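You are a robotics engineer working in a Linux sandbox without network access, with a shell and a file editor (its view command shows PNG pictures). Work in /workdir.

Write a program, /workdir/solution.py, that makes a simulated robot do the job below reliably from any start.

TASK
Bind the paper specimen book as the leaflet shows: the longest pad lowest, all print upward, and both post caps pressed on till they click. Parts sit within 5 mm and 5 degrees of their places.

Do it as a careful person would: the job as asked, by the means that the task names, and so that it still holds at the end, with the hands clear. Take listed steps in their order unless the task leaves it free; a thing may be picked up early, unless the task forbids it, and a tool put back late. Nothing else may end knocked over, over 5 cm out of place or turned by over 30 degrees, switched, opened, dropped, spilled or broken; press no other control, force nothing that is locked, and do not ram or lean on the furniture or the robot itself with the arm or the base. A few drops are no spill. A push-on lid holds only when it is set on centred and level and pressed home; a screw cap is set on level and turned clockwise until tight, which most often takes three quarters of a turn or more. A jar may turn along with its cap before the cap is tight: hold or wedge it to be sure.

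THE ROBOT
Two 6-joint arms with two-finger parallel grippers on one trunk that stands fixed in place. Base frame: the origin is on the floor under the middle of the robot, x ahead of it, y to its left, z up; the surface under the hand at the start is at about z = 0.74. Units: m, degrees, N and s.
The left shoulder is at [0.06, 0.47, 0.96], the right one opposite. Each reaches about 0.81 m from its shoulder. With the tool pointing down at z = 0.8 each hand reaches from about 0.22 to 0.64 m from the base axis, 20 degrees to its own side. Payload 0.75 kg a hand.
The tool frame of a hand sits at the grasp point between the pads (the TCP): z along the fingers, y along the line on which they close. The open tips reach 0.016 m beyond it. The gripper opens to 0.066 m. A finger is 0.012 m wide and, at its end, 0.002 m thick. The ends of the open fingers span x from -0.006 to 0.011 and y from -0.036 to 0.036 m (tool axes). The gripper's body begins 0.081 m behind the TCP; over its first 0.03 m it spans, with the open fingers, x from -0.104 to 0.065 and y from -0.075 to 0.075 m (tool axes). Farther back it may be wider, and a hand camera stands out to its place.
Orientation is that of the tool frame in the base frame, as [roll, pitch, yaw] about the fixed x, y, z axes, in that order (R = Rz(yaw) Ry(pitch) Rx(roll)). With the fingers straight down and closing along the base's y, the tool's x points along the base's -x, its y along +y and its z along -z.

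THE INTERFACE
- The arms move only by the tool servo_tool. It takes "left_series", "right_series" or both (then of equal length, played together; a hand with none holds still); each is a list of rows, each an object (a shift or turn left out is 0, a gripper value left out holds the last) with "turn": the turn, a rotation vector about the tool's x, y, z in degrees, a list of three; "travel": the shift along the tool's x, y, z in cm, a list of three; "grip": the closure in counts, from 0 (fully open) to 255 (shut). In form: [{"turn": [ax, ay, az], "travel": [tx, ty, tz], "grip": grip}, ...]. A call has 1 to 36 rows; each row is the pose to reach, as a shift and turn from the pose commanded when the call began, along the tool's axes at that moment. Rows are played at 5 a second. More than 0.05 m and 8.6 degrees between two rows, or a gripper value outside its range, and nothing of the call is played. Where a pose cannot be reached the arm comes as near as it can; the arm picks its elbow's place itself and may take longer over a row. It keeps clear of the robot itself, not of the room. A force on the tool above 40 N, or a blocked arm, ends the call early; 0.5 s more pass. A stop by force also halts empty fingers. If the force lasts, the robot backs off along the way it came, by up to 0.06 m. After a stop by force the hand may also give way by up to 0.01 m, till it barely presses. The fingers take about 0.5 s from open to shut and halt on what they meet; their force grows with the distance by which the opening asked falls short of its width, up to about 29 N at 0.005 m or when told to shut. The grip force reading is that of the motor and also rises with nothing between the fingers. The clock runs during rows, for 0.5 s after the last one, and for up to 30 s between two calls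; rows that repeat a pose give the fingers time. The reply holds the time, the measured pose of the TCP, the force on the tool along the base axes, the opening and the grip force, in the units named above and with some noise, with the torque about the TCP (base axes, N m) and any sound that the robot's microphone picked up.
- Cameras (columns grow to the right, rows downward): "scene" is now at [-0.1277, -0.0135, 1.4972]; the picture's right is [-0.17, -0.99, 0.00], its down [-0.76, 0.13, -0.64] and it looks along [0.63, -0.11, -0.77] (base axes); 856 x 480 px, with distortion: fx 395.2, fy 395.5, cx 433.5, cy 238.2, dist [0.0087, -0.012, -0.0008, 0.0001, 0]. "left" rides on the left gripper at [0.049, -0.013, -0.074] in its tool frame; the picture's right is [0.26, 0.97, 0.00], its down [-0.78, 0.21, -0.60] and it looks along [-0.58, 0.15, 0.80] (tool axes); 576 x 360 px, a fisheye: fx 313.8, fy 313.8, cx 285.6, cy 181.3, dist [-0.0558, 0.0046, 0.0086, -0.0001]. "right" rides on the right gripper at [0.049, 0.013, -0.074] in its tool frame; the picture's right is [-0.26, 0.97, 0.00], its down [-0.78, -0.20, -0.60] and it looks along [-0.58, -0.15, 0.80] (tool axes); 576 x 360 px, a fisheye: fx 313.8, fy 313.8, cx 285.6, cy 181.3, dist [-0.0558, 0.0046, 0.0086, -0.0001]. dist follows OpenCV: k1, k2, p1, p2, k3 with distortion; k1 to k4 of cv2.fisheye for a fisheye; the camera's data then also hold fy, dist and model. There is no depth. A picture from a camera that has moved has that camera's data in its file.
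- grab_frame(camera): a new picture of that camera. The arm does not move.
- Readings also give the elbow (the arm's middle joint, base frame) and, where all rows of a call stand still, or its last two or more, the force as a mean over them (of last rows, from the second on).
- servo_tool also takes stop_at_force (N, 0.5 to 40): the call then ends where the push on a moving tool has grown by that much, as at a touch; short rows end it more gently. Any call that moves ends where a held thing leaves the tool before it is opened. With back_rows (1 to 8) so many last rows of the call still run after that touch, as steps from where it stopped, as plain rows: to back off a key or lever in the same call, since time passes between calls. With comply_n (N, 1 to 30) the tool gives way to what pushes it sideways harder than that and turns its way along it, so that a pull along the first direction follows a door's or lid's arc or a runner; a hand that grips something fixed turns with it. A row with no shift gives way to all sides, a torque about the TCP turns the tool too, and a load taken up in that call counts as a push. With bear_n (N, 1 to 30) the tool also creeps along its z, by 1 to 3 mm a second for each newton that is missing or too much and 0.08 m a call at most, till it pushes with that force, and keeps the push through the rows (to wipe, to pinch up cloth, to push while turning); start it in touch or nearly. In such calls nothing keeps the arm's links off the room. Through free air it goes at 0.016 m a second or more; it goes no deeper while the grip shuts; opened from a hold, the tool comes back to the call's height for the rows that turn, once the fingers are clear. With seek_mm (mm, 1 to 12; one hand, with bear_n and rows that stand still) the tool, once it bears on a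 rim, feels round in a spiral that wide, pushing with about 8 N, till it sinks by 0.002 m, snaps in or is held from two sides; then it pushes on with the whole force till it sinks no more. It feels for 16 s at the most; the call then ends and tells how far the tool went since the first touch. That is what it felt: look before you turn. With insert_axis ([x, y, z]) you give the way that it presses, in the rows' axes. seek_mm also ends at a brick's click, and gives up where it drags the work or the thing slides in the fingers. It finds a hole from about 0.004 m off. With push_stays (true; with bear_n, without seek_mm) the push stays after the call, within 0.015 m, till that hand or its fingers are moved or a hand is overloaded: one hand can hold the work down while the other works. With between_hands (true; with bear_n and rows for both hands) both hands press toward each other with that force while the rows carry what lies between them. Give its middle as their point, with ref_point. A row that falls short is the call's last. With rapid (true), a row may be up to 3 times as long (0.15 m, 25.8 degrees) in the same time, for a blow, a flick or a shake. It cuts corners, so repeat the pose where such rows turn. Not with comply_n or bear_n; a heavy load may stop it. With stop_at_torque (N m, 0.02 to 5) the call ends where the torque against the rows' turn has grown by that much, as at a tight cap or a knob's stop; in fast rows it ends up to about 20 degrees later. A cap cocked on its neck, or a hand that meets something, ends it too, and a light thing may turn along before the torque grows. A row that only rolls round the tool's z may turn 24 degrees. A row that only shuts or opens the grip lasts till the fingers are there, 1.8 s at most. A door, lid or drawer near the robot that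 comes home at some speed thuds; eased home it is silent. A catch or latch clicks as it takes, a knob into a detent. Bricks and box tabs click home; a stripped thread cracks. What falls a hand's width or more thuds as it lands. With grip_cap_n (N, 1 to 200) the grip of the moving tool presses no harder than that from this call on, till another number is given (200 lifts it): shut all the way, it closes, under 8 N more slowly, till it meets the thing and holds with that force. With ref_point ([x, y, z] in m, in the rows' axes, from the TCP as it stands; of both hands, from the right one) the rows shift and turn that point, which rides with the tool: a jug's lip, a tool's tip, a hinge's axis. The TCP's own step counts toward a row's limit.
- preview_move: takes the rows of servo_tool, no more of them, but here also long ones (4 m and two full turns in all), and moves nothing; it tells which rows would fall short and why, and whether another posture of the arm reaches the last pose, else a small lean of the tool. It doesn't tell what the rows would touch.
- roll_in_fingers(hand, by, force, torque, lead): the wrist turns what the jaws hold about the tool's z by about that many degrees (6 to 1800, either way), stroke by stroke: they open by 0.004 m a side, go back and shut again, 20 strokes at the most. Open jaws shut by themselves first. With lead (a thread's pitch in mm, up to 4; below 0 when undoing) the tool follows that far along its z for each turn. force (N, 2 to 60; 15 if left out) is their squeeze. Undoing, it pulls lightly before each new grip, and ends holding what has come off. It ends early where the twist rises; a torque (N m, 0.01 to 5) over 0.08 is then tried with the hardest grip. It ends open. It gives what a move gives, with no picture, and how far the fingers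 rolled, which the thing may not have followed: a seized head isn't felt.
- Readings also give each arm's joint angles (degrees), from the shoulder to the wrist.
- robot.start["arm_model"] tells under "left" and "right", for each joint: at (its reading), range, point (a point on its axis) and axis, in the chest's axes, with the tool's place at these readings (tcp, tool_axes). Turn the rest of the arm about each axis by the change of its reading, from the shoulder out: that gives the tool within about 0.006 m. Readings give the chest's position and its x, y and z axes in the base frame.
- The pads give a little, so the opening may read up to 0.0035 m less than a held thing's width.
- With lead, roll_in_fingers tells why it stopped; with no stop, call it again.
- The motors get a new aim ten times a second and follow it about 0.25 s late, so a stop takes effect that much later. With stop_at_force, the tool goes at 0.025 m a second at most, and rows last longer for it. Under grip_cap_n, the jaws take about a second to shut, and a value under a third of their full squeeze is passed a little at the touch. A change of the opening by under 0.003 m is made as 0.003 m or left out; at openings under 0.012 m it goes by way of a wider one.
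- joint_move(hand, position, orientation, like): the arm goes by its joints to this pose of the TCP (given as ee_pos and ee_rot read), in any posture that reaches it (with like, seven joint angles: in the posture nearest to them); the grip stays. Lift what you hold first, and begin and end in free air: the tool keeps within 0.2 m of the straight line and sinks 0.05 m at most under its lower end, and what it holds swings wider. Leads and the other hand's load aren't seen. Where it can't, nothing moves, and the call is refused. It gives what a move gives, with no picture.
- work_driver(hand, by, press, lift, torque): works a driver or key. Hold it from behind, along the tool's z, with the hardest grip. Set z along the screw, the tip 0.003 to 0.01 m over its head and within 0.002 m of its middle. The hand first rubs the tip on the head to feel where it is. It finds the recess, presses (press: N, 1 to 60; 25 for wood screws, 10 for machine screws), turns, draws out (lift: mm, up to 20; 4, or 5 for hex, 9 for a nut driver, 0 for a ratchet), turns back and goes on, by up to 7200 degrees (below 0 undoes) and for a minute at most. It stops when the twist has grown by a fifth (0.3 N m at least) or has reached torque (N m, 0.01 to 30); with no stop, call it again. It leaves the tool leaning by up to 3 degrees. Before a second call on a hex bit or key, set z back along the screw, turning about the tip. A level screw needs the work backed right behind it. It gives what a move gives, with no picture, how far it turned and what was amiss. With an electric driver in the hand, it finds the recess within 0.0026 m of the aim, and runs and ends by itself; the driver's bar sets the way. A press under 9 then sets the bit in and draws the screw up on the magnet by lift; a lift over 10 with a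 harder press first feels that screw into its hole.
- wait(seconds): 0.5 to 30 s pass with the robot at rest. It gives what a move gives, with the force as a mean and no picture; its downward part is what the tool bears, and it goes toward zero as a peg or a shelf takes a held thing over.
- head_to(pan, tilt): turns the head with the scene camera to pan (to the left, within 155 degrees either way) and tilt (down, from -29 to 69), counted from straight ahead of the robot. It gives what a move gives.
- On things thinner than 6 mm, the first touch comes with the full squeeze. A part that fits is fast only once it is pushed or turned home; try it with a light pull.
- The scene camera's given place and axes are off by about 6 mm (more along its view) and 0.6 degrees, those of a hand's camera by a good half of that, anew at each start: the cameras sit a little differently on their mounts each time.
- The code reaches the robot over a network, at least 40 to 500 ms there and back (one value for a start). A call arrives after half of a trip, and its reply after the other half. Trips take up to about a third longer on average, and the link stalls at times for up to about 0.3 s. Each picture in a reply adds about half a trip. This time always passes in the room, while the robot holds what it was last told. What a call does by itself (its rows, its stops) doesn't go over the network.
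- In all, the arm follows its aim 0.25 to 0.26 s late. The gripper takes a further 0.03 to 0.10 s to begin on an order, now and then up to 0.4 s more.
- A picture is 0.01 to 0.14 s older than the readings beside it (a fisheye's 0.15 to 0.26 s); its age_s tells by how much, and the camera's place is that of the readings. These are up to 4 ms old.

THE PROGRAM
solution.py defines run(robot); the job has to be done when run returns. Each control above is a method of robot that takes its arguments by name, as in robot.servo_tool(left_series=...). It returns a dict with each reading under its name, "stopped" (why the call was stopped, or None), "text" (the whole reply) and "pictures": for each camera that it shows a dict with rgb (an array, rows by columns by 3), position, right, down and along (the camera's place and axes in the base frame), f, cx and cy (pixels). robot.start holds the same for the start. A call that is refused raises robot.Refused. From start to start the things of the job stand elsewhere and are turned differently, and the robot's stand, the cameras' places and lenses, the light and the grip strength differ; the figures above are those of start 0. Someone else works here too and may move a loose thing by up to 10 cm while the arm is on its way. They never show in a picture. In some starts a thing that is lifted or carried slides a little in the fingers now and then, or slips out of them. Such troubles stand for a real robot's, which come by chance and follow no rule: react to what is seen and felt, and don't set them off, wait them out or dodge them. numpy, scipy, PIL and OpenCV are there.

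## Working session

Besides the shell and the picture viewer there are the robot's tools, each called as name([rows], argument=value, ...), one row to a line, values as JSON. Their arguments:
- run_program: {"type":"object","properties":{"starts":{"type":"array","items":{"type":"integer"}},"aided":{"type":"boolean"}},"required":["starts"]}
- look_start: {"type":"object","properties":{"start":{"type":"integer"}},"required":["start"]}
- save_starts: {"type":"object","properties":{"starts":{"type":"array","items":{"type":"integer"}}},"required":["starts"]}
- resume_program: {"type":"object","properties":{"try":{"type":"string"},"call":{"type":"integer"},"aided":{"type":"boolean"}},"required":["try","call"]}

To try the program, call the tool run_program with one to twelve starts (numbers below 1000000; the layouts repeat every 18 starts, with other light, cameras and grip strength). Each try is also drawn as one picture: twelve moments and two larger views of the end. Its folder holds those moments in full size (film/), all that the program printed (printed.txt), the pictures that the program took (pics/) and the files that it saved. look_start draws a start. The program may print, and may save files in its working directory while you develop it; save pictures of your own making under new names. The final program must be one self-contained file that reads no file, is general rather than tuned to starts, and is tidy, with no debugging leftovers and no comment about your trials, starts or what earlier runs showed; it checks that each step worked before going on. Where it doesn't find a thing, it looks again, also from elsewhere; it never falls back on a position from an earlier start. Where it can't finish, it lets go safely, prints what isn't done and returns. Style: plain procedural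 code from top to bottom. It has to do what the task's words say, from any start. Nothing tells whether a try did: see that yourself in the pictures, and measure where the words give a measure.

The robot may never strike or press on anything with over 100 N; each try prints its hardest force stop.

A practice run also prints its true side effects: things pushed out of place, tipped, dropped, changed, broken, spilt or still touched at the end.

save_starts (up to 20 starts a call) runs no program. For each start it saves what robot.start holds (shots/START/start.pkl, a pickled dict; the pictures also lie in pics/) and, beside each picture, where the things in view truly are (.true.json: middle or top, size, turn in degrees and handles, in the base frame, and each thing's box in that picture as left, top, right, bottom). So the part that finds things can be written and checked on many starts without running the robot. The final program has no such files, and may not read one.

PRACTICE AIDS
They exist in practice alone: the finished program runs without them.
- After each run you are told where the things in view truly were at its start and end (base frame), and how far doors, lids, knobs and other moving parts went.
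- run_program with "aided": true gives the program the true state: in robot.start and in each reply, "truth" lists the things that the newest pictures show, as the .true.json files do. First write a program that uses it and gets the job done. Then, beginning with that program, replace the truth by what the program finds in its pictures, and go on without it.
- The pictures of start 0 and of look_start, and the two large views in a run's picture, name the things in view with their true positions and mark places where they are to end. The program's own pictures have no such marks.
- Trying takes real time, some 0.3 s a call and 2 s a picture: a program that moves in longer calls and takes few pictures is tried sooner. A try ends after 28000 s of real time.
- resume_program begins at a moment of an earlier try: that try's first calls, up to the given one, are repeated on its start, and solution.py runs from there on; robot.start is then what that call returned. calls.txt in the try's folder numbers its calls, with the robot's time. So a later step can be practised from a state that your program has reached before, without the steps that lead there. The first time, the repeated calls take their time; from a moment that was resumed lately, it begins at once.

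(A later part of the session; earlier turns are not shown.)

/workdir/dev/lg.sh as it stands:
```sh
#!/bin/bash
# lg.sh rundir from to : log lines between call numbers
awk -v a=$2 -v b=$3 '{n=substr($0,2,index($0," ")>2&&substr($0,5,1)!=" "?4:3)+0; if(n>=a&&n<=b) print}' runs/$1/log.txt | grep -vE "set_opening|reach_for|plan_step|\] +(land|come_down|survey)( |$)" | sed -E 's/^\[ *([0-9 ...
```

```bash
cd /workdir && cat src/p1.py
```

```text
"""Bind the paper specimen book.

The head camera finds the parts. The hand cameras match their edges to a model, which also
calibrates the arms. Each part is brought within reach, threaded on the posts and checked;
the caps are pressed on last. Lengths are in metres and angles in radians.
"""
from collections import Counter
from contextlib import suppress
from types import SimpleNamespace

import cv2
import numpy as np
from scipy.linalg import block_diag
from scipy.spatial.transform import Rotation

MM, DEG = 1e-3, np.pi / 180
inv, norm = np.linalg.inv, np.linalg.norm

# A part's frame lies on its underside, midway between the holes; x points to the tail.
TABLE = 0.74
WIDTH, LEAD, HOLE_Y, HOLE_RADIUS = 56 * MM, 12 * MM, 17.1 * MM, 2.9 * MM
POST_TOP, POST_RADIUS, PRINT_FROM_TAIL = 70 * MM, 2.5 * MM, 3.4 * MM
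CAP_RADIUS, CAP_WALL, CAP_HEIGHT, REST_HEIGHT = 9 * MM, 10 * MM, 12 * MM, 12 * MM
# In the leaflet's order: name, kind, length and thickness (mm), and RGB less that of the table.
LAYERS = [
    ("back board", "board", 204, 3, (-33, -17, 18)),
    ("green pad", "pad", 200, 8, (46, 68, 43)),
    ("pink pad", "pad", 181, 8, (98, 59, 75)),
    ("blue pad", "pad", 162, 8, (50, 66, 89)),
    ("yellow pad", "pad", 143, 8, (101, 88, 22)),
    ("orange pad", "pad", 124, 8, (98, 54, 2)),
    ("white pad", "pad", 105, 8, (96, 89, 92)),
    ("front cover", "cover", 86, 3, (-32, -18, 12)),
    ("spine bar", "bar", 24, 8, (67, -28, -31)),
]

UPPER_ARM, FOREARM, HAND = 0.3058, 0.300, 0.200
FULL_OPENING, TIP_Z, TIP_X = 66 * MM, 16 * MM, 5 * MM


class Record(SimpleNamespace):
    __eq__, __ne__, __hash__ = object.__eq__, object.__ne__, object.__hash__


class Setback(Exception):
    """A step did not work, so that the scene has to be looked at afresh."""


# ---------------------------------------------------------------- geometry

def spin_about(axis, angle):
    """Rotation matrices about a coordinate axis, for one angle or an array of them."""
    i, j = (axis + 1) % 3, (axis + 2) % 3
    R = np.zeros(np.shape(angle) + (3, 3))
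    R[..., axis, axis] = 1
    R[..., i, i] = R[..., j, j] = np.cos(angle)
    R[..., j, i] = np.sin(angle)
    R[..., i, j] = -R[..., j, i]
    return R


def pose(position=(0, 0, 0), R=np.eye(3)):
    T = np.eye(4)
    T[:3, :3], T[:3, 3] = R, position
    return T


def flat(x, y, z, yaw=0.0):
    return pose((x, y, z), spin_about(2, yaw))


def pointing_down(yaw, pitch=0.0):
    """Tool axes: the hand camera looks towards yaw, and pitch swings the fingers that way."""
    return spin_about(2, yaw) @ spin_about(1, np.pi - pitch)


def nudge(six):
    return pose(six[:3], cv2.Rodrigues(np.array(six[3:], float))[0])


def as_six(T):
    return np.r_[T[:3, 3], Rotation.from_matrix(T[:3, :3]).as_rotvec()]


def apply(T, points):
    """Move points by a pose, or a list of points by each of an array of poses."""
    if T.ndim == 2:
        return np.asarray(points) @ T[:3, :3].T + T[:3, 3]
    return points @ np.swapaxes(T[:, :3, :3], 1, 2) + T[:, None, :3, 3]


def raised(T, height):
    return pose((0, 0, height)) @ T


def yaw_of(T):
    return np.arctan2(T[1, 0], T[0, 0])


def tilt_of(T):
    return np.arccos(min(1.0, T[2, 2]))


def lattice(*axes):
    return np.stack(np.meshgrid(*axes, indexing="ij"), -1).reshape(-1, len(axes))


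def spread(shift, turn):
    """Standard deviations of a pose, from mm and degrees (one value, or one for each axis)."""
    return np.r_[np.ones(3) * shift * MM, np.ones(3) * turn * DEG]


# ---------------------------------------------------------------- arm kinematics

def forward(arm, q):
    """Tool pose for azimuth, shoulder lean, elbow bend, forearm roll, wrist pitch and spin."""
    upper = spin_about(2, q[0]) @ spin_about(1, q[1])
    fore = upper @ spin_about(1, q[2])
    R = fore @ spin_about(2, q[3]) @ spin_about(1, q[4]) @ spin_about(2, q[5])
    return pose(arm.shoulder + UPPER_ARM * upper[:, 2] + FOREARM * fore[:, 2] + HAND * R[:, 2], R)


def joints_for(arm, T):
    """Joint angles for one tool pose or an array of them; the elbow is straight if too far."""
    wrist = T[..., :3, 3] - HAND * T[..., :3, 2] - arm.shoulder
    cosine = ((wrist ** 2).sum(-1) - UPPER_ARM ** 2 - FOREARM ** 2) / (2 * UPPER_ARM * FOREARM)
    bend = np.arccos(np.clip(cosine, -1, 1))
    lean = (np.arctan2(norm(wrist[..., :2], axis=-1), wrist[..., 2])
            - np.arctan2(FOREARM * np.sin(bend), UPPER_ARM + FOREARM * np.cos(bend)))
    azimuth = np.arctan2(wrist[..., 1], wrist[..., 0])
    M = spin_about(1, -lean - bend) @ spin_about(2, -azimuth) @ T[..., :3, :3]
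    return np.stack([azimuth, lean, bend, np.arctan2(M[..., 1, 2], M[..., 0, 2]),
                     np.arccos(np.clip(M[..., 2, 2], -1, 1)),
                     np.arctan2(M[..., 2, 1], -M[..., 2, 0])], -1)


def wrist_radius(q):
    return UPPER_ARM * np.sin(q[..., 1]) + FOREARM * np.sin(q[..., 1] + q[..., 2])


def joint_errors(q, calibration):
    """How far the joints truly stand from their readings: offsets, and sag under the weight."""
    errors, forearm = np.zeros(q.shape) + calibration[:6], q[..., 1] + q[..., 2]
    errors[..., 1] += calibration[6] * (wrist_radius(q) / 0.5 - 1)
    errors[..., 2] += calibration[7] * (np.sin(forearm) - 0.8)
    errors[..., 4] += calibration[8] * np.sin(forearm + q[..., 4])
    return errors


# ---------------------------------------------------------------- belief
# One Kalman filter (job.x, job.P) holds the errors of the arms, of their cameras and of the
# parts' poses. A body hangs on a parent: on nothing, on the board or on an arm.

ARM_DRIFT = spread(1.2, 0.3)
LYING = spread([4, 4, 0.2], [0.1, 0.1, 3])
ASKEW = spread([4, 4, 5], [5, 4, 3])


def new_slot(job, sigma):
    job.x = np.r_[job.x, np.zeros(len(sigma))]
    job.P = block_diag(job.P, np.diag(np.square(sigma)))
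    return np.arange(len(job.x) - len(sigma), len(job.x))


def new_body(job, kind, sigma, parent=None, anchor=np.eye(4), **more):
    return Record(kind=kind, slot=new_slot(job, sigma), parent=parent, anchor=anchor, **more)


def where(body, x):
    if body is None:
        return np.eye(4)
    own = x[body.slot]
    if body.kind == "arm":
        return forward(body, body.q + joint_errors(body.q, own)) @ nudge(own[9:])
    return where(body.parent, x) @ body.anchor @ nudge(own)


def sensitivity(body, x):
    """How the body shifts and turns about the base origin with each entry of the state."""
    J = np.zeros((6, len(x)))
    back, link = inv(where(body, x)), body
    while link is not None:
        for i in link.slot:
            moved = x.copy()
            moved[i] += 1e-6
            D = where(body, moved) @ back
            J[:, i] = np.r_[D[:3, 3], D[2, 1], D[0, 2], D[1, 0]] / 1e-6
        link = link.parent
    return J


def assume(job, part, T, sigma, parent=None):
    """Forget what was known of a part and take it to be at T, give or take sigma."""
    part.parent, part.anchor = parent, inv(where(parent, job.x)) @ T
    part.known, part.binder = True, None
    job.x[part.slot] = job.P[part.slot] = job.P[:, part.slot] = 0
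    loosen(job, part, sigma)


def loosen(job, part, sigma, frame=np.eye(4)):
    """Allow that a part has moved by sigma along and about the axes of a frame within it."""
    R = frame[:3, :3]
    motions = np.block([[R, np.cross(frame[:3, 3], R.T).T], [0 * R, R]]) * sigma
    job.P[np.ix_(part.slot, part.slot)] += motions @ motions.T


def note_pose(job, arm, reading):
    """Take in a reading of the tool pose. The arm's local error drifts as it travels."""
    step = as_six(inv(forward(arm, arm.q)) @ reading)
    keep = np.exp(-(norm(step[:3]) + 0.1 * norm(step[3:])) / 0.15)
    local = arm.slot[9:]
    job.x[local] *= keep
    job.P[local] *= keep
    job.P[:, local] *= keep
    job.P[local, local] += (1 - keep ** 2) * ARM_DRIFT ** 2
    arm.q = joints_for(arm, reading)


def note_touch(job, body, points, height):
    """Take in that the lowest of these points of a body rests at this height."""
    x, y, z = min(apply(where(body, job.x), points), key=lambda point: point[2])
    slope = np.array([0, 0, 1, y, -x, 0]) @ sensitivity(body, job.x)
    gain = job.P @ slope / (slope @ job.P @ slope + (0.3 * MM) ** 2)
    job.x, job.P = job.x + gain * (height - z), job.P - np.outer(gain, slope @ job.P)


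def read_pose(reply, side):
    turn = Rotation.from_euler("xyz", reply[side + "_ee_rot"], degrees=True)
    return pose(reply[side + "_ee_pos"], turn.as_matrix())


def picture_pose(picture):
    axes = np.transpose([picture["right"], picture["down"], picture["along"]])
    return pose(picture["position"], Rotation.from_matrix(axes).as_matrix())


def new_arm(job, side):
    """An arm with its camera and fingers. Its errors are those of joint_errors, and a drift."""
    sigma = np.r_[np.array([3, 2.5, 2.5, 5, 2.5, 2.5, 0.7, 0.7, 0.5]) * DEG, ARM_DRIFT]
    arm = new_body(job, "arm", sigma, name=side, grip=0, held=None, load=0.0, parked=False,
                   calibrated=False, lag=np.zeros((2, 6)),
                   shoulder=np.array([0.06, 0.47 if side == "left" else -0.47, 0.96]))
    start = job.robot.start
    arm.aim = read_pose(start, side)
    arm.q, arm.way = joints_for(arm, arm.aim), np.zeros(6)
    arm.opening = start[side + "_opening"]
    mount = inv(arm.aim) @ picture_pose(start["pictures"][side])
    arm.camera = new_body(job, "camera", spread([2.5, 2.5, 3.5], 0.35), arm, mount)
    arm.fingers = new_body(job, "fingers", spread(0.2, 0.1), arm, name="fingers",
                           rim=finger_rim())
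    return arm


def new_part(job, name, kind, low, high, shade=None, seat=0.0, side=0.0):
    """A part with its bounds, its colour, and how high and how far aside it sits in the book."""
    return new_body(job, kind, LYING, name=name, low=np.array(low), high=np.array(high),
                    shade=shade, seat=seat, side=side, known=False, bound=kind == "board",
                    home=kind == "board", tries=Counter())


def new_job(robot):
    """All that is known of the robot and the parts, which are listed in the order of binding."""
    job = Record(robot=robot, x=np.zeros(0), P=np.zeros((0, 0)), leaflet=None, table=None,
                 parts=[], clicked=False, rng=np.random.default_rng(0))
    job.head = new_body(job, "camera", spread(6, 0.6))
    job.arms = [new_arm(job, side) for side in ("left", "right")]
    height = 0.0
    for name, kind, length, thickness, shade in LAYERS:
        high = (length * MM - LEAD, WIDTH / 2, thickness * MM)
        job.parts.append(new_part(job, name, kind, (-LEAD, -WIDTH / 2, 0), high, shade, height))
        height += (thickness + 0.07) * MM
    for name, side in (("first cap", -HOLE_Y), ("second cap", HOLE_Y)):
        job.parts.append(new_part(job, name, "cap", (-CAP_RADIUS, -CAP_RADIUS, 0),
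                                  (CAP_RADIUS, CAP_RADIUS, CAP_HEIGHT), None, height + MM, side))
    for part in job.parts:
        part.rim = cap_rim() if part.kind == "cap" else layer_rim(part, posts=part.bound)
    job.board = job.top = job.parts[0]
    job.rest = new_part(job, "cover rest", "rest", (-2 * MM, -18 * MM, -REST_HEIGHT),
                        (66 * MM, 18 * MM, 0))
    return job
```

```bash
cd /workdir && cat src/p2.py
```

```text
# ---------------------------------------------------------------- pictures

def project(picture, points):
    """Pixels of points given in the camera's frame."""
    x, y, z = np.moveaxis(points, -1, 0)
    k = picture["dist"]
    if picture["model"] == "fisheye":
        r = np.hypot(x, y) + 1e-12
        angle = np.arctan2(r, z)
        bent = angle * np.polyval([k[3], k[2], k[1], k[0], 1], np.minimum(angle, 1.5) ** 2)
        u, v = x * bent / r, y * bent / r
    else:
        a, b = x / np.maximum(z, 1e-3), y / np.maximum(z, 1e-3)
        r2 = np.minimum(a * a + b * b, 3)
        scale = np.polyval([k[4], k[1], k[0], 1], r2)
        u = a * scale + 2 * k[2] * a * b + k[3] * (r2 + 2 * a * a)
        v = b * scale + 2 * k[3] * a * b + k[2] * (r2 + 2 * b * b)
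    return np.stack([picture["f"] * u + picture["cx"], picture["fy"] * v + picture["cy"]], -1)


def sample(image, pixels):
    """Image values at a list or a table of pixels; zero outside of the image."""
    table = np.clip(pixels, -9, 3000).astype(np.float32).reshape(-1, pixels.shape[-2], 2)
    values = cv2.remap(image, table[..., 0], table[..., 1], cv2.INTER_LINEAR)
    return values.reshape(pixels.shape[:-1] + image.shape[2:])


def blurred(image):
    return {step: cv2.GaussianBlur(image, (0, 0), max(step, 0.6)) for step in SEARCH_STEPS}


def colour_distance(view, colours, shade):
    """How unlike a shade these colours are; brightness and saturation count for little."""
    expected = np.minimum(view.table + np.float32(shade), 255) - view.table
    seen = colours - view.table
    hue, seen_hue = expected - expected.mean(), seen - seen.mean(-1, keepdims=True)
    saturation = np.clip(seen_hue @ hue / (hue @ hue + 1e-6), 0.7, 1.2)
    return np.hypot(norm(seen_hue - saturation[..., None] * hue, axis=-1),
                    0.3 * (seen.mean(-1) - expected.mean()))


def hidden(job, x, eye, points, seen=None, margin=1.5 * MM):
    """Which points lie behind some part other than the one that is seen."""
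    covered = np.zeros(len(points), bool)
    for part in job.parts + [job.rest]:
        if part.known and part is not seen:
            back = inv(where(part, x))
            start = apply(back, eye)
            ray = apply(back, points) - start + 1e-12
            grow = np.array([margin, margin, -0.8 * MM])
            ends = (np.array([part.low - grow, part.high + grow])[:, None] - start) / ray
            enter, leave = ends.min(0).max(1), ends.max(0).min(1)
            covered |= (enter < leave) & (enter < 1) & (leave > 0)
    return covered


def finger_corners(opening, sign, back, flare=0.17):
    """Points round a finger's cross-sections at these distances from its tip (tool frame).

    The finger flares away from the hand's camera, which sees only a part of that.
    """
    return np.array([(x, sign * (opening / 2 + y), TIP_Z - b) for b in back
                     for x in (-0.5 * MM - flare * b, 0, 10.3 * MM + 0.25 * b)
                     for y in (0, 2 * MM + 0.4 * b)])


def new_view(job, picture, camera):
    """Prepare a picture: where it is clear of the fingers, and the colour of the table in it."""
    rgb = picture["rgb"].astype(np.float32)
    view = Record(picture=picture, camera=camera, clear=np.ones(rgb.shape[:2], np.float32),
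                  scaled=blurred(rgb),
                  unprinted=blurred(cv2.morphologyEx(rgb, cv2.MORPH_CLOSE, np.ones((7, 7)))))
    view.rgb = view.scaled[0.5]
    eye, arm = where(camera, job.x), camera.parent
    for sign in (-1, 1) if arm else ():
        corners = finger_corners(arm.opening, sign, np.arange(0, 0.121, 0.01))
        pixels = project(picture, apply(inv(eye) @ where(arm, job.x), corners))
        hull = cv2.convexHull(pixels.round().astype(np.int32))
        cv2.fillConvexPoly(view.clear, hull, 0)
        cv2.polylines(view.clear, [hull], True, 0, 4)
    spots = lattice(np.arange(0.25, 0.65, 0.01), np.arange(-0.5, 0.5, 0.01), [TABLE])
    spots = spots[on_map(job.table, spots) if job.table is not None else abs(spots[:, 1]) < 0.3]
    pixels = project(picture, apply(inv(eye), spots))
    shown = (sample(view.clear, pixels) > 0.99) & ~hidden(job, job.x, eye[:3, 3], spots)
    colours = sample(view.rgb, pixels)[shown]
    colours = colours[colours.min(1) > 70]
    view.table = np.median(colours if len(colours) > 10 else rgb.reshape(-1, 3), 0)
    return view


# ---------------------------------------------------------------- matching edges

SIDE, HEAD, TAIL, PRINT, HOLE, FOOT, POST = range(7)
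SEARCH_STEPS = (4, 2, 1, 0.5)
STEPS_ACROSS = np.arange(-24, 25)


def edge(kind, points, along, outward, radius=0.0, slack=0.0):
    """An edge of a model. With a radius it is one flank of a rod; slack is its inaccuracy."""
    count = len(points)
    return dict(point=np.array(points, float), along=np.ones((count, 3)) * along,
                outward=np.ones((count, 3)) * outward, kind=np.full(count, kind),
                radius=np.full(count, radius), slack=np.full(count, slack))


def ring(kind, centre, radius, count, sense=1, slack=0.0, arc=2 * np.pi):
    radial = spin_about(2, np.pi + arc * ((np.arange(count) + 0.5) / count - 0.5))[:, :, 0]
    return edge(kind, centre + radius * radial, np.cross((0, 0, 1), radial), sense * radial,
                slack=slack)


def new_rim(edges):
    rim = Record(**{key: np.concatenate([e[key] for e in edges]) for key in edges[0]})
    rim.group = np.repeat(np.arange(len(edges)), [len(e["kind"]) for e in edges])
    return rim


def layer_rim(part, posts):
    """The edges of a layer's top, those of its foot in the same order, and its holes or posts."""
    tail, top = part.high[0], part.high[2]
    across = np.arange(-25, 26, 2.5) * MM
    lengthwise = -LEAD + 2 * MM + (tail + LEAD - 4 * MM) * np.linspace(
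        0, 1, 12 if part.kind == "bar" else 44) ** (1 if part.kind == "bar" else 1.6)
    edges = []
    for height, side, ends, slack in ((top, SIDE, (HEAD, TAIL), 0), (0, FOOT, [FOOT] * 2, 1e-4)):
        for sign, x, end in zip((-1, 1), (-LEAD, tail), ends):
            edges += [edge(end, lattice([x], across, [height]), (0, 1, 0), (sign, 0, 0), 0, slack),
                      edge(side, lattice(lengthwise, [sign * WIDTH / 2], [height]), (1, 0, 0),
                           (0, sign, 0), 0, slack)]
    if part.kind == "pad":
        edges[2]["kind"][:] = PRINT
        edges[2]["point"][:, 0] -= PRINT_FROM_TAIL
    for y in (-HOLE_Y, HOLE_Y):
        if posts:
            axis = lattice([0], [y], np.arange(top + 3 * MM, 0.064 - part.seat, 0.002))
            edges += [edge(POST, axis, (0, 0, flank), 0, POST_RADIUS) for flank in (-1, 1)]
            edges.append(ring(HOLE, np.array([0, y, top]), POST_RADIUS if part.kind == "board"
                              else HOLE_RADIUS, 8, -1, 0.2 * MM, 140 * DEG))
        elif not part.bound:
            edges.append(ring(HOLE, np.array([0, y, top]), HOLE_RADIUS, 16, -1))
    return new_rim(edges)


def cap_rim():
    return new_rim([ring(SIDE, np.array([0, 0, CAP_WALL]), CAP_RADIUS, 48, slack=0.3 * MM),
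                    ring(FOOT, np.zeros(3), CAP_RADIUS, 48, slack=0.3 * MM)])


def finger_rim():
    """The outline of the open fingertips."""
    edges = []
    for sign in (-1, 1):
        tip = np.array([0, sign * FULL_OPENING / 2, TIP_Z])
        back = np.arange(1.5, 9)[:, None] * MM
        far, near = np.array([-0.17, 0, -1]), np.array([0.25, sign * 0.27, -1])
        edges += [edge(SIDE, tip + (-0.4 * MM, 0, 0) + back * far, far, (0, -sign, 0)),
                  edge(SIDE, tip + (10.3 * MM, 0, 0) + back * near, near, (1, 0, 0)),
                  edge(SIDE, tip + lattice(np.arange(2, 9) * MM, [0], [0]), (1, 0, 0),
                       (0, -sign, 0))]
    return new_rim(edges)


def predict_edges(view, x, body):
    """Pixels of a body's edge points, the normals there, and the shift along them per motion."""
    eye, T, rim = where(view.camera, x), where(body, x), body.rim
    points, along = apply(T, rim.point), rim.along @ T[:3, :3].T
    flank = np.cross(along, points - eye[:3, 3])
    flank /= norm(flank, axis=1, keepdims=True)
    outward = np.where(rim.radius[:, None] > 0, flank, rim.outward @ T[:3, :3].T)
    points = points + rim.radius[:, None] * outward
    local = apply(inv(eye), points)
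    pixels = project(view.picture, local)
    slope = np.stack([project(view.picture, local + 1e-6 * axis) - pixels
                      for axis in eye[:3, :3]], -1) / 1e-6
    tangent = np.einsum("nij,nj->ni", slope, along)
    normal = tangent[:, ::-1] * [1, -1] / (norm(tangent, axis=1, keepdims=True) + 1e-12)
    normal *= np.sign(np.einsum("ni,nij,nj->n", normal, slope, outward))[:, None]
    pull = np.einsum("ni,nij->nj", normal, slope)
    wall = -pull @ T[:3, 2] * np.ptp(rim.point[rim.kind != POST, 2]) * (body.kind != "fingers")
    return Record(points=points, pixels=pixels, normal=normal, gain=(pull * outward).sum(1),
                  wall=wall, merged=wall * ((wall > 0) & (wall <= 3) & (rim.kind <= TAIL)),
                  jacobian=np.hstack([pull, np.cross(points, pull)]))


def visible_edges(job, view, x, body, guess):
    """Which edge points the picture should show."""
    near = guess.pixels[:, None] + np.arange(-3, 4)[:, None] * guess.normal[:, None]
    if body.kind == "fingers":
        return np.ones(len(near), bool)
    kind = body.rim.kind
    return ((sample(view.clear, near) > 0.99).all(1) & (guess.gain * MM > 0.4)
            & ((kind != FOOT) | (guess.wall > 3)) & ((kind != HOLE) | (guess.gain * MM > 1.2))
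            & ~hidden(job, x, where(view.camera, x)[:3, 3], guess.points, body))


def rim_colours(job, view, x, part):
    """The colour of a layer's top next to each point of its rim.

    The head of a held or bound layer lies in the hand's shadow, so any colour counts there.
    """
    spots = lattice(np.linspace(part.low[0] + 3 * MM, part.high[0] - 3 * MM, 30),
                    np.linspace(-25 * MM, 25 * MM, 9), [part.high[2]])
    eye, points = where(view.camera, x), apply(where(part, x), spots)
    pixels = project(view.picture, apply(inv(eye), points))
    colours = sample(view.rgb, pixels)
    own = colour_distance(view, colours, part.shade)
    fits = own < np.minimum(34, colour_distance(view, colours, (0, 0, 0)))
    fits |= (spots[:, 0] < 0.06) & (part.parent is not None and part.kind == "pad")
    fits &= (sample(view.clear, pixels) > 0.99) & ~hidden(job, x, eye[:3, 3], points, part)
    if fits.any():
        fits &= unlike(part, colours, np.median(colours[fits], 0))[0] < 1
    weights = (1 + ((part.rim.point[:, None] - spots) ** 2).sum(2) / 0.015 ** 2) ** -3 * fits
    usual = np.minimum(view.table + part.shade, 255)
    return (weights @ colours + 1e-9 * usual) / (weights.sum(1, keepdims=True) + 1e-9)


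def unlike(part, colours, top):
    """How far colours differ from that of a layer's top in hue, and in hue and brightness.

    Glare may wash out some of the glossy bar, so that its saturation counts for less.
    """
    gloss = 2 if part.kind == "bar" else 1
    light, top_light = colours.mean(-1, keepdims=True) + 1, top.mean(-1, keepdims=True) + 1
    tint, top_tint = colours / light - 1, top / top_light - 1
    saturation = (tint * top_tint).sum(-1) / ((top_tint ** 2).sum(-1) + 1e-9)
    hue = norm(tint - np.clip(saturation, 0.8, 1.35 * gloss)[..., None] * top_tint, axis=-1)
    return hue / 0.16, np.hypot(hue / 0.12, np.log(light / top_light)[..., 0] / 0.18)


def edge_evidence(job, view, x, body, guess, step):
    """Across each predicted edge point: how the colour changes, and how like that edge it is.

    A wall that is too thin to be made out shows mostly by its foot. A pad's printed line has
    plain paper before it; from afar it is taken together with the lettering.
    """
    across = step * STEPS_ACROSS + 0.6 * guess.merged[:, None]
    pixels = guess.pixels[:, None] + across[..., None] * guess.normal[:, None]
    profile, kind = sample(view.scaled[step], pixels), body.rim.kind[:, None]
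    inner, outer = np.roll(profile, 3, 1), np.roll(profile, -3, 1)
    if body.kind == "pad":
        printed, image = body.rim.kind == PRINT, (view.unprinted if step > 1 else view.scaled)[step]
        depth = np.maximum(2.4 * MM * guess.gain, 3 * step)[:, None, None] * guess.normal[:, None]
        ink = profile[printed] = sample(image, pixels[printed])
        inner[printed] = np.minimum(np.roll(ink, 3, 1), sample(image, (pixels - depth)[printed]))
        outer[printed] = np.roll(ink, -3, 1)
    change = norm(np.roll(profile, -1, 1) - np.roll(profile, 1, 1), axis=2)
    if body.kind == "fingers":
        like = np.clip(3 - 4 * inner.max(2) / view.table.max(), 0, 1) * (
            outer.max(2) > inner.max(2))
    elif body.kind == "cap":
        like = np.ones_like(change)
    else:
        top = rim_colours(job, view, x, body)[:, None]
        inner_hue, inner_all = unlike(body, inner, top)
        outer_hue, outer_all = unlike(body, outer, top)
        like = np.exp(-inner_all ** 2) * (outer_all > inner_all + 0.05)
        like *= np.exp(-outer_hue ** 2 * ((guess.wall[:, None] > 4 * step + 1) & (kind <= TAIL)))
        like = np.where(kind == FOOT, np.exp(-inner_hue ** 2) * (0.9 - 0.4 * np.exp(
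            -outer_hue ** 2)), like)
        like = np.where(kind == HOLE, np.exp(-inner_hue ** 2) * (outer_all > inner_all), like)
        like = np.where(kind == POST, 0.7, like)
    if body.kind != "fingers":
        clear = sample(view.clear, pixels) > 0.99
        like = like * np.roll(clear, 3, 1) * np.roll(clear, -3, 1)
    like[:, np.abs(STEPS_ACROSS) > 20] = 0
    return change, like * change ** 2 / (change ** 2 + 9 ** 2)


def best_motion(rng, jacobian, evidence, doubt, mean):
    """The motion of a body that brings most edge points on to evidence, by guided sampling."""
    evidence = cv2.GaussianBlur(np.float32(evidence), (5, 1), 0.9)
    rows, firmness = np.arange(len(evidence)), inv(doubt)
    scatter = inv(firmness + jacobian.T @ jacobian / len(rows) / 7 ** 2)
    centre = np.zeros(6)
    for _ in range(6):
        tries = centre + rng.standard_normal((500, 6)) @ np.linalg.cholesky(scatter).T
        tries[0] = centre
        columns = np.clip((tries @ jacobian.T).round(), -24, 24).astype(int) + 24
        surprise = np.einsum("ni,ij,nj->n", tries - mean, firmness, tries - mean)
        best = tries[np.argsort(0.4 * surprise - evidence[rows, columns].sum(1))[:30]]
        centre, scatter = best[0], 0.1 * scatter + np.cov(best.T)
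    return centre


def fit_body(job, view, body):
    """Fit the belief to a body's edges, coarse to fine, without changing it yet."""
    x, prior, rim = job.x.copy(), inv(job.P), body.rim
    motion = sensitivity(body, x) - sensitivity(view.camera, x)
    doubt = motion @ job.P @ motion.T + 1e-12 * np.eye(6)
    guess = predict_edges(view, x, body)
    pull = guess.jacobian[visible_edges(job, view, x, body, guess)]
    blur = np.sqrt(np.einsum("ni,ij,nj->n", pull, doubt, pull).mean())
    for step in [s for s in SEARCH_STEPS if s <= 1 or 2.5 * s < blur] + [0.5]:
        asked = visible_edges(job, view, x, body, guess)
        if asked.sum() < 8:
            return None
        change, evidence = edge_evidence(job, view, x, body, guess, step)
        shift = guess.jacobian / step @ best_motion(
            job.rng, guess.jacobian[asked] / step, evidence[asked], doubt, motion @ (job.x - x))
        score = (evidence * (change >= np.roll(change, 1, 1)) * (change >= np.roll(change, -1, 1))
                 * np.exp(-((STEPS_ACROSS - shift[:, None]) / 3) ** 2))
        best, good = np.clip(score.argmax(1), 2, 46), asked & (score.max(1) > 0.08)
        peak = np.take_along_axis(change, best[:, None] + np.arange(-2, 3), 1)
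        peak = np.maximum(peak - 0.5 * peak[:, 2:3], 0) + 1e-9
        offset = step * (STEPS_ACROSS[best] + peak @ np.arange(-2, 3) / peak.sum(1))
        pixels = guess.pixels + offset[:, None] * guess.normal
        sigma = 0.6 * step + rim.slack * guess.gain + 0.25 * guess.merged + 0.3 * (rim.kind == POST)
        trust = good / (1 + np.bincount(rim.group, good)[rim.group] / 5) / sigma ** 2
        stray = offset - step * shift
        for _ in range(3):
            error = ((pixels - guess.pixels) * guess.normal).sum(1)
            weighted = guess.jacobian.T * trust / (1 + (stray / (3 * sigma)) ** 2) ** 2
            information = prior + motion.T @ (weighted @ guess.jacobian) @ motion
            x = x + np.linalg.solve(information, prior @ (job.x - x) + motion.T @ weighted @ error)
            guess = predict_edges(view, x, body)
            stray = ((pixels - guess.pixels) * guess.normal).sum(1)
    good &= (np.abs(stray) < 0.7 + 1.5 * sigma) & (score.max(1) > 0.2)
    return Record(body=body, x=x, information=information, asked=asked, pixels=pixels, good=good)


def support(fit, *kinds):
    """The share of these edges that was found, by top or foot; nan if too little is in view."""
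    foot = fit.body.rim.kind == FOOT
    asked, good = (flags | np.roll(flags & foot, -foot.sum()) for flags in (fit.asked, fit.good))
    asked &= np.isin(fit.body.rim.kind, kinds)
    return good[asked].mean() if asked.sum() >= 8 else np.nan


def convincing(fit):
    """Whether a fit has the marks that place its body lengthwise, and enough of its outline."""
    marks = np.nansum([weight * (support(fit, kind) - least) for kind, least, weight in (
        (HEAD, 0.35, 1), (HOLE, 0.4, 1), (POST, 0.6, 1), (TAIL, 0.5, 0.4), (PRINT, 0.5, 0.4))])
    lying_loose = fit.body.parent is None and fit.body.kind != "board"
    return (marks >= 0 and support(fit, SIDE, HEAD, TAIL, PRINT, POST) > 0.45
            and not support(fit, SIDE) < 0.45 - 0.15 * marks
            and not (lying_loose and support(fit, HOLE) < 0.4))


def pins_down(fit):
    """Whether a fit has edges that place its body both sideways and lengthwise."""
    return fit.body.kind == "cap" or not np.isnan(
        support(fit, SIDE) + support(fit, HEAD, TAIL, PRINT, HOLE, POST))


def match_body(job, view, body, anew=False):
    """Update the belief from a body's edges. Returns the fit, or None if they aren't there."""
    fit = fit_body(job, view, body) if edges_in_view(job, view, body) >= 12 else None
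    if fit is None or not convincing(fit) or (anew and not pins_down(fit)):
        return None
    if (fit.x - job.x) @ np.linalg.solve(job.P, fit.x - job.x) > 40:
        return None
    job.x, job.P = fit.x, inv(fit.information)
    job.P = (job.P + job.P.T) / 2
    return fit


def edges_in_view(job, view, body):
    return visible_edges(job, view, job.x, body, predict_edges(view, job.x, body)).sum()
```

```bash
cd /workdir && ls runs/025_start117/pics | grep png | awk -F_ '$1>=270 && $1<=350' | tr '\n' ' '; cat dev/z.py; cat dev/mont.py; ls runs/025_start117 | grep -v '^d' ; ls runs/025_start117/film
```

```text
281_scene.png 285_left.png 287_left.png 296_left.png 303_scene.png 307_left.png 309_left.png 328_scene.png 331_right.png 333_right.png exec(open('/workdir/dev/rp.py').read())
# z.py run n x0 y0 x1 y1 scale : zoom raw picture
a=sys.argv; ims=[]
for spec in a[6:]:
    k,n=spec.rsplit('/',1); im=Run(k).picture(int(n))['rgb'][int(a[2]):int(a[4]),int(a[1]):int(a[3]),::-1]
    im=cv2.resize(im,None,fx=float(a[5]),fy=float(a[5]),interpolation=cv2.INTER_CUBIC); cv2.putText(im,spec,(4,14),0,.5,(0,255,255),1); ims.append(im)
cv2.imwrite('/workdir/v.png',np.hstack(ims))
import sys,cv2,numpy as np
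# usage: mont.py out cols scale files...
out,cols,sc=sys.argv[1],int(sys.argv[2]),float(sys.argv[3])
ims=[]
for f in sys.argv[4:]:
    im=cv2.imread(f); im=cv2.resize(im,None,fx=sc,fy=sc,interpolation=cv2.INTER_CUBIC if sc>1 else cv2.INTER_AREA)
    cv2.putText(im,f.split('/')[-1],(4,14),0,0.5,(0,255,255),1); ims.append(im)
H=max(i.shape[0] for i in ims);W=max(i.shape[1] for i in ims)
ims=[cv2.copyMakeBorder(i,0,H-i.shape[0],0,W-i.shape[1],0) for i in ims]
while len(ims)%cols: ims.append(np.zeros_like(ims[0]))
cv2.imwrite(out,np.vstack([np.hstack(ims[i:i+cols]) for i in range(0,len(ims),cols)]))
calls.txt
film
film.png
log.txt
pics
printed.txt
replies.pkl
snap.pkl
solution.py
00_0s.png
01_67s.png
02_117s.png
03_240s.png
04_410s.png
05_564s.png
06_680s.png
07_758s.png
08_803s.png
09_840s.png
10_855s.png
11_870s.png
```

```bash
cd /workdir && python dev/z.py 160 130 400 330 3.5 25:117/243 25:117/264
```

```text
(no output)
```

View /workdir/v.png

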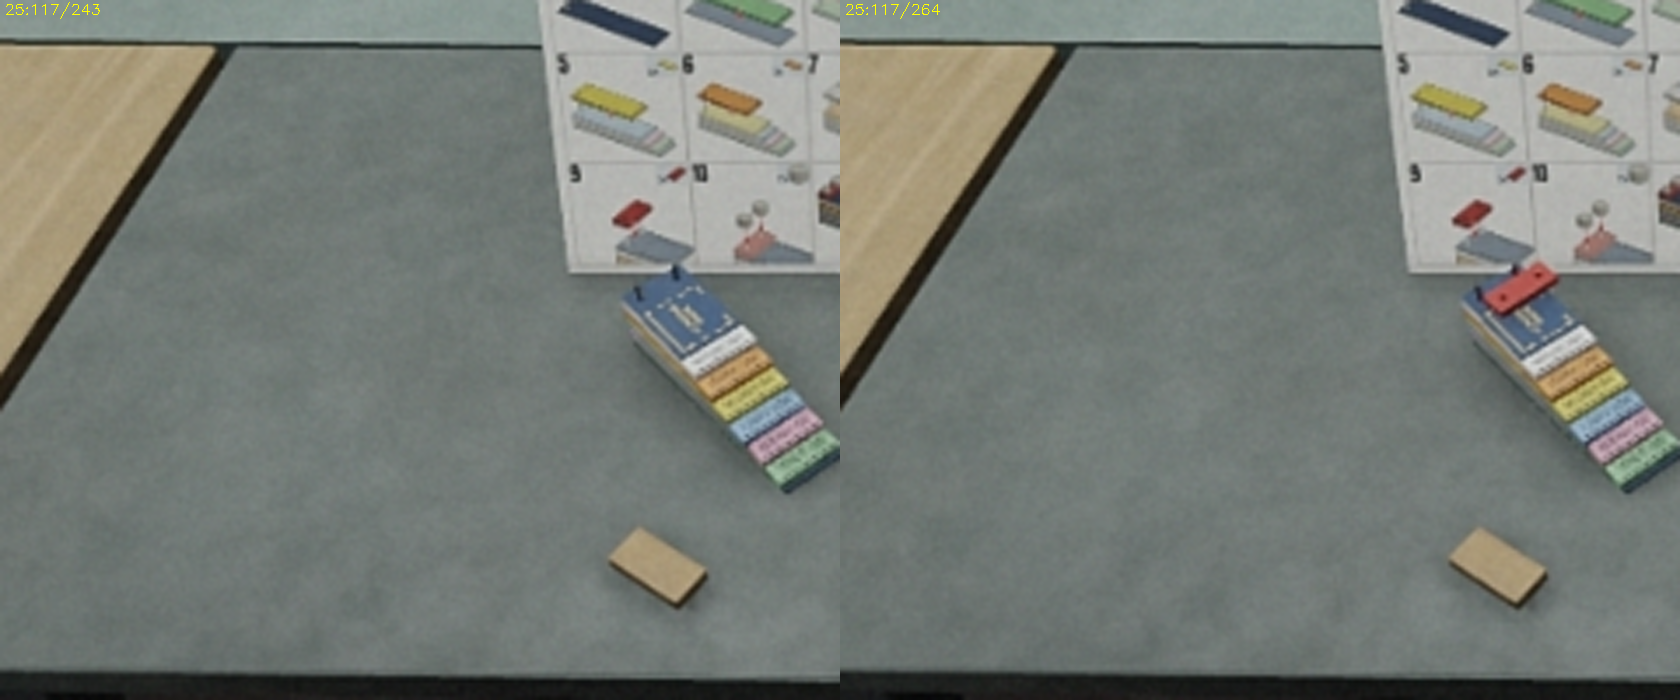

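```bash
cd /workdir && cat dev/drops.py; for r in 17 18 19 20 22 23 24 25; do python dev/drops.py $r; done 2>&1 | cut -c1-200
```

```text
exec(open('/workdir/dev/rp.py').read())
import re
for d in sorted(sum([glob.glob(f'/workdir/runs/{int(k):03d}_*') for k in sys.argv[1:]],[])):
    R={n:(name,k,r) for n,name,k,r in pickle.load(open(d+'/replies.pkl','rb'))}; ls=open(d+'/log.txt').read().split('\n')
    for n,(name,k,r) in R.items():
        if r.get('stopped') and 'left the tool' in r['stopped']:
            side='left' if 'left_series' in k else 'right'; ctx=[l for l in ls if re.match(r'\[ *\d+ .* take ',l) and int(l[1:4])<n][-1]; n0=int(ctx[1:4])
            part=' '.join(ctx.split('take ')[1].split()[1:3]); g=[m for m in range(n0,n) if R[m][0]=='servo_tool' and R[m][1][side+'_series'][0]['grip']==255][0]
            nxt=[m for m in range(n,n+20) if m in R and R[m][0]=='grab_frame'][0]
            t=[t for t in R[nxt][2]['truth'] if t['name']==TRUE_NAME.get(part,'post cap')]
            print(d[-10:],n,part,'calls since grip',n-g,'dt %.1f'%(r['clock']-R[g][2]['clock']),r['stopped'][11:17],'of',len(k[side+'_series']),'from',np.round(R[g][2][side+'_ee_pos'],3),'at',np.round(r[side+'_ee_pos'],3),'->',[(x['centre'],x['tilt']) for x in t],r.get('heard'),'F',R[g][2][side+'_finger_force'])
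17_start12 88 blue pad calls since grip 2 dt 4.3 row 6  of 19 from [ 0.59 -0.07  0.75] at [ 0.59 -0.07  0.85] -> [([0.596, -0.066, 0.744], 0)] None F 33.0
017_start5 239 orange pad calls since grip 1 dt 2.2 row 6  of 6 from [ 0.28 -0.01  0.75] at [ 0.28 -0.01  0.78] -> [([0.294, -0.041, 0.744], 0)] None F 29.2
18_start19 139 blue pad calls since grip 2 dt 3.9 row 5  of 23 from [ 0.62 -0.33  0.76] at [ 0.62 -0.33  0.85] -> [([0.625, -0.328, 0.744], 0)] None F 30.7
18_start19 199 yellow pad calls since grip 2 dt 4.3 row 7  of 14 from [0.59 0.24 0.76] at [0.58 0.24 0.87] -> [([0.587, 0.217, 0.744], 0)] None F 31.2
18_start22 96 pink pad calls since grip 2 dt 4.0 row 6  of 29 from [ 0.37 -0.04  0.76] at [ 0.37 -0.04  0.86] -> [([0.381, -0.088, 0.744], 0)] None F 22.4
18_start23 232 white pad calls since grip 2 dt 3.8 row 4  of 30 from [ 0.43 -0.15  0.76] at [ 0.43 -0.15  0.83] -> [([0.427, -0.173, 0.744], 0)] None F 32.0
18_start31 70 green pad calls since grip 2 dt 3.8 row 4  of 19 from [0.32 0.03 0.76] at [0.32 0.03 0.84] -> [([0.336, -0.041, 0.744], 0)] None F 24.1
18_start31 257 white pad calls since grip 2 dt 4.6 row 8  of 17 from [0.38 0.05 0.76] at [0.4  0.1  0.87] -> [([0.389, 0.066, 0.744], 0)] None F 24.4
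18_start35 69 green pad calls since grip 1 dt 2.5 row 6  of 6 from [0.35 0.01 0.76] at [0.35 0.01 0.79] -> [([0.348, -0.056, 0.744], 0)] None F 21.7
19_start53 31 back board calls since grip 2 dt 4.1 row 6  of 33 from [0.59 0.09 0.76] at [0.59 0.13 0.84] -> [([0.597, 0.097, 0.775], 0)] None F 33.2
19_start53 140 blue pad calls since grip 2 dt 3.6 row 5  of 23 from [ 0.66 -0.31  0.76] at [ 0.66 -0.3   0.85] -> [([0.658, -0.308, 0.744], 0)] None F 33.1
Traceback (most recent call last):
  File "/workdir/dev/drops.py", line 4, in <module>
    R={n:(name,k,r) for n,name,k,r in pickle.load(open(d+'/replies.pkl','rb'))}; ls=open(d+'/log.txt').read().split('\n')
                                                  ~~~~^^^^^^^^^^^^^^^^^^^^^^^
FileNotFoundError: [Errno 2] No such file or directory: '/workdir/runs/020_start0/replies.pkl'
22_start43 95 pink pad calls since grip 2 dt 4.9 row 6  of 26 from [0.48 0.27 0.76] at [0.48 0.27 0.86] -> [([0.483, 0.316, 0.744], 0)] None F 33.1
22_start46 31 green pad calls since grip 1 dt 2.4 row 6  of 6 from [0.33 0.02 0.76] at [0.33 0.02 0.79] -> [([0.329, -0.037, 0.744], 0)] None F 21.4
3_start104 199 orange pad calls since grip 2 dt 4.5 row 5  of 20 from [0.37 0.42 0.76] at [0.37 0.42 0.85] -> [([0.394, 0.408, 0.744], 0)] None F 26.7
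3_start109 100 pink pad calls since grip 2 dt 4.9 row 9  of 18 from [0.5  0.41 0.76] at [0.5  0.34 0.87] -> [([0.49, 0.372, 0.744], 0)] None F 29.1
3_start110 307 orange pad calls since grip 1 dt 2.0 row 6  of 6 from [0.45 0.24 0.76] at [0.45 0.24 0.79] -> [([0.453, 0.201, 0.744], 0)] None F 19.9
4_start102 689 orange pad calls since grip 1 dt 2.4 row 6  of 6 from [0.31 0.21 0.76] at [0.32 0.21 0.79] -> [([0.313, 0.204, 0.744], 0)] None F 32.9
5_start116 117 yellow pad calls since grip 1 dt 2.8 row 6  of 6 from [0.52 0.11 0.76] at [0.51 0.12 0.79] -> [([0.525, 0.118, 0.744], 0)] None F 27.8
5_start117 258 spine bar calls since grip 4 dt 8.8 row 4  of 11 from [ 0.29 -0.01  0.76] at [0.55 0.22 0.86] -> [([0.551, 0.219, 0.799], 0)] None F 23.8
5_start124 55 green pad calls since grip 2 dt 4.1 row 5  of 27 from [ 0.39 -0.26  0.76] at [ 0.39 -0.26  0.85] -> [([0.392, -0.194, 0.744], 0)] None F 24.2
5_start124 103 pink pad calls since grip 2 dt 4.3 row 6  of 26 from [0.48 0.22 0.75] at [0.48 0.22 0.84] -> [([0.483, 0.182, 0.744], 0)] None F 24.0
```

```bash
cd /workdir && dev/lg.sh 025_start124 170 252 220 | grep -E "found|PLAN|SETBACK"; python dev/caps.py 25 | cut -c1-220
```

```text
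177 found back[ 1.7 -0.7 0.5] yaw-1 yello[ 1.6 -0.1 0.1] yaw1 orang[-0.2 -1.5 -0.2] yaw0 white:? front[ 0.5 -4.9 -3.3] yaw1 spine[ 0.7 -1.5 -0.2] yaw-0 first[-1.6 -0.5 0. ] yaw-131 secon[-4.1 -0.3 0. ] yaw-80
177 PLAN yellow pad left ('drag', 0.06, 270, -20) (0.548,0.241,0.7400,-94)
183 SETBACK the yellow pad is not where it was
189 found back[ 1.7 -0.8 0.5] yaw-1 yello[ 3. -0.1 0. ] yaw1 orang[-0.1 -1.6 -0.2] yaw0 white:? front[ 0.6 -5.1 -3.3] yaw1 spine[ 0.7 -1.6 -0.2] yaw-0 first[-1.5 -0.6 0. ] yaw-131 secon[-4. -0.5 0. ] yaw-80
189 PLAN second cap right ('carry', 0.0, 270, -18) (0.376,-0.173,0.7400,60)
209 found back[ 1.7 -0.2 0.5] yaw-1 yello[3.3 0.7 0. ] yaw1 orang[ 0.2 -0.9 -0.2] yaw0 white:? front[ 2. 1.1 -0.9] yaw0 spine[ 2. -0.4 -0.3] yaw-0 first[-1.1 0.1 0. ] yaw-131 secon[-0.7 -0.1 0. ] yaw-81
209 PLAN spine bar right ('carry', 0.0, 0, 0) (0.378,-0.226,0.7400,-66)
228 found back[ 2.4 -0.4 0.5] yaw-1 yello[3.4 0.9 0. ] yaw1 orang[ 0.3 -0.7 -0.2] yaw0 white:? front[ 2.1 1.3 -0.9] yaw0 spine[0.6 0.3 0. ] yaw-0 first[-1. 0.3 0. ] yaw-131 secon[-0.6 0.1 0. ] yaw-81
228 PLAN first cap right ('carry', 0.0, 270, 0) (0.400,-0.280,0.7400,125)
250 found back[ 2. -0.3 0.5] yaw-1 yello[3.6 1. 0. ] yaw1 orang[ 0.3 -0.7 -0.2] yaw0 white:? front[ 2.2 1.3 -0.9] yaw0 spine[0.8 0.2 0. ] yaw-0 first[ 2.7 -2.3 0. ] yaw-132 secon[-0.4 0.1 0. ] yaw-81
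250 SETBACK no arm gets at the yellow pad
251 found back[ 2. -0.3 0.5] yaw-1 yello[3.6 1. 0. ] yaw1 orang[ 0.3 -0.7 -0.2] yaw0 white:? front[ 2.2 1.3 -0.9] yaw0 spine[0.8 0.2 0. ] yaw-0 first[ 2.7 -2.3 0. ] yaw-132 secon[-0.4 0.1 0. ] yaw-81
251 SETBACK no arm gets at the yellow pad
252 found back[ 2. -0.3 0.5] yaw-1 yello[3.6 1. 0. ] yaw1 orang[ 0.3 -0.7 -0.2] yaw0 white:? front[ 2.2 1.3 -0.9] yaw0 spine[0.8 0.2 0. ] yaw-0 first[ 2.7 -2.3 0. ] yaw-132 secon[-0.4 0.1 0. ] yaw-81
252 PLAN orange pad left ('carry', 0.075, 0, -35) (0.457,-0.128,0.7400,158)
25_112 
   held g32 68.5/0/F5 68.1/0/F10 66.9/1/F16 SNAP 
   held g33 69.1/0/F4 68.7/1/F13 68.3/1/F17 63.6/4/F17 62.7/5/F24 SNAP
25_113 
   held g27 69.0/0/F6 68.2/0/F14 62.5/2/F16 SNAP 
   held g26 69.3/0/F5 67.8/1/F13 64.5/4/F17 64.0/4/F21 
   shut g22 77.9/0/F9 77.9/1/F17 76.8/2/F21 SNAP
25_114 
   held g33 67.0/0/F2 66.5/0/F12 65.0/1/F18 SNAP 
   held g33 66.3/0/F3 65.8/0/F13 65.2/0/F17 62.4/1/F20 SNAP
25_115 
   held g22 68.4/0/F4 66.9/1/F13 64.0/3/F14 62.9/3/F22 
   shut g15 77.3/0/F9 75.3/2/F18 SNAP 
   held g22 67.0/0/F9 65.9/0/F14 64.8/1/F17 62.7/2/F21 
   shut g16 77.3/0/F10 76.5/1/F16 SNAP
25_116 
   held g28 68.3/0/F2 67.0/2/F12 66.0/2/F19 63.3/3/F18 61.8/4/F23 
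   shut g22 78.1/0/F7 77.1/1/F20 75.9/1/F27 SNAP 
   held g28 67.0/0/F1 66.5/1/F11 65.3/1/F20 63.7/2/F17 SNAP
25_117
25_124
25_125 
   held g33 70.1/0/F4 69.6/0/F13 67.7/1/F19 SNAP 
   held g34 69.8/0/F5 69.5/1/F12 69.5/1/F19 67.2/2/F21 
   shut g26 77.0/0/F12 76.7/0/F18 76.4/1/F23 SNAP
25_128 
   held g26 70.8/0/F3 70.2/0/F12 67.0/1/F18 SNAP 
   held g26 68.8/0/F2 68.0/1/F13 67.0/1/F18 63.1/3/F20 62.8/3/F22 
   shut g20 76.9/0/F6 76.6/0/F17 75.4/1/F23 SNAP
25_130 
   held g33 70.3/0/F5 68.0/2/F10 67.7/3/F16 65.7/4/F21 
   shut g26 77.7/0/F7 77.4/0/F18 76.7/0/F21 SNAP 
   held g33 68.5/0/F2 67.2/1/F10 66.7/1/F18 65.4/2/F20 64.2/4/F19 62.2/5/F22 
   shut g26 77.6/0/F10 77.4/0/F17 76.3/0/F23 SNAP
25_131 
   held g33 69.6/0/F3 68.9/0/F15 67.8/1/F23 SNAP 
   held g33 70.6/0/F4 70.3/1/F13 69.3/1/F20 SNAP
25_132 
   held g26 69.3/0/F3 69.0/0/F13 67.4/1/F19 SNAP 
   held g26 68.6/0/F3 68.3/0/F13 67.1/1/F20 SNAP
```

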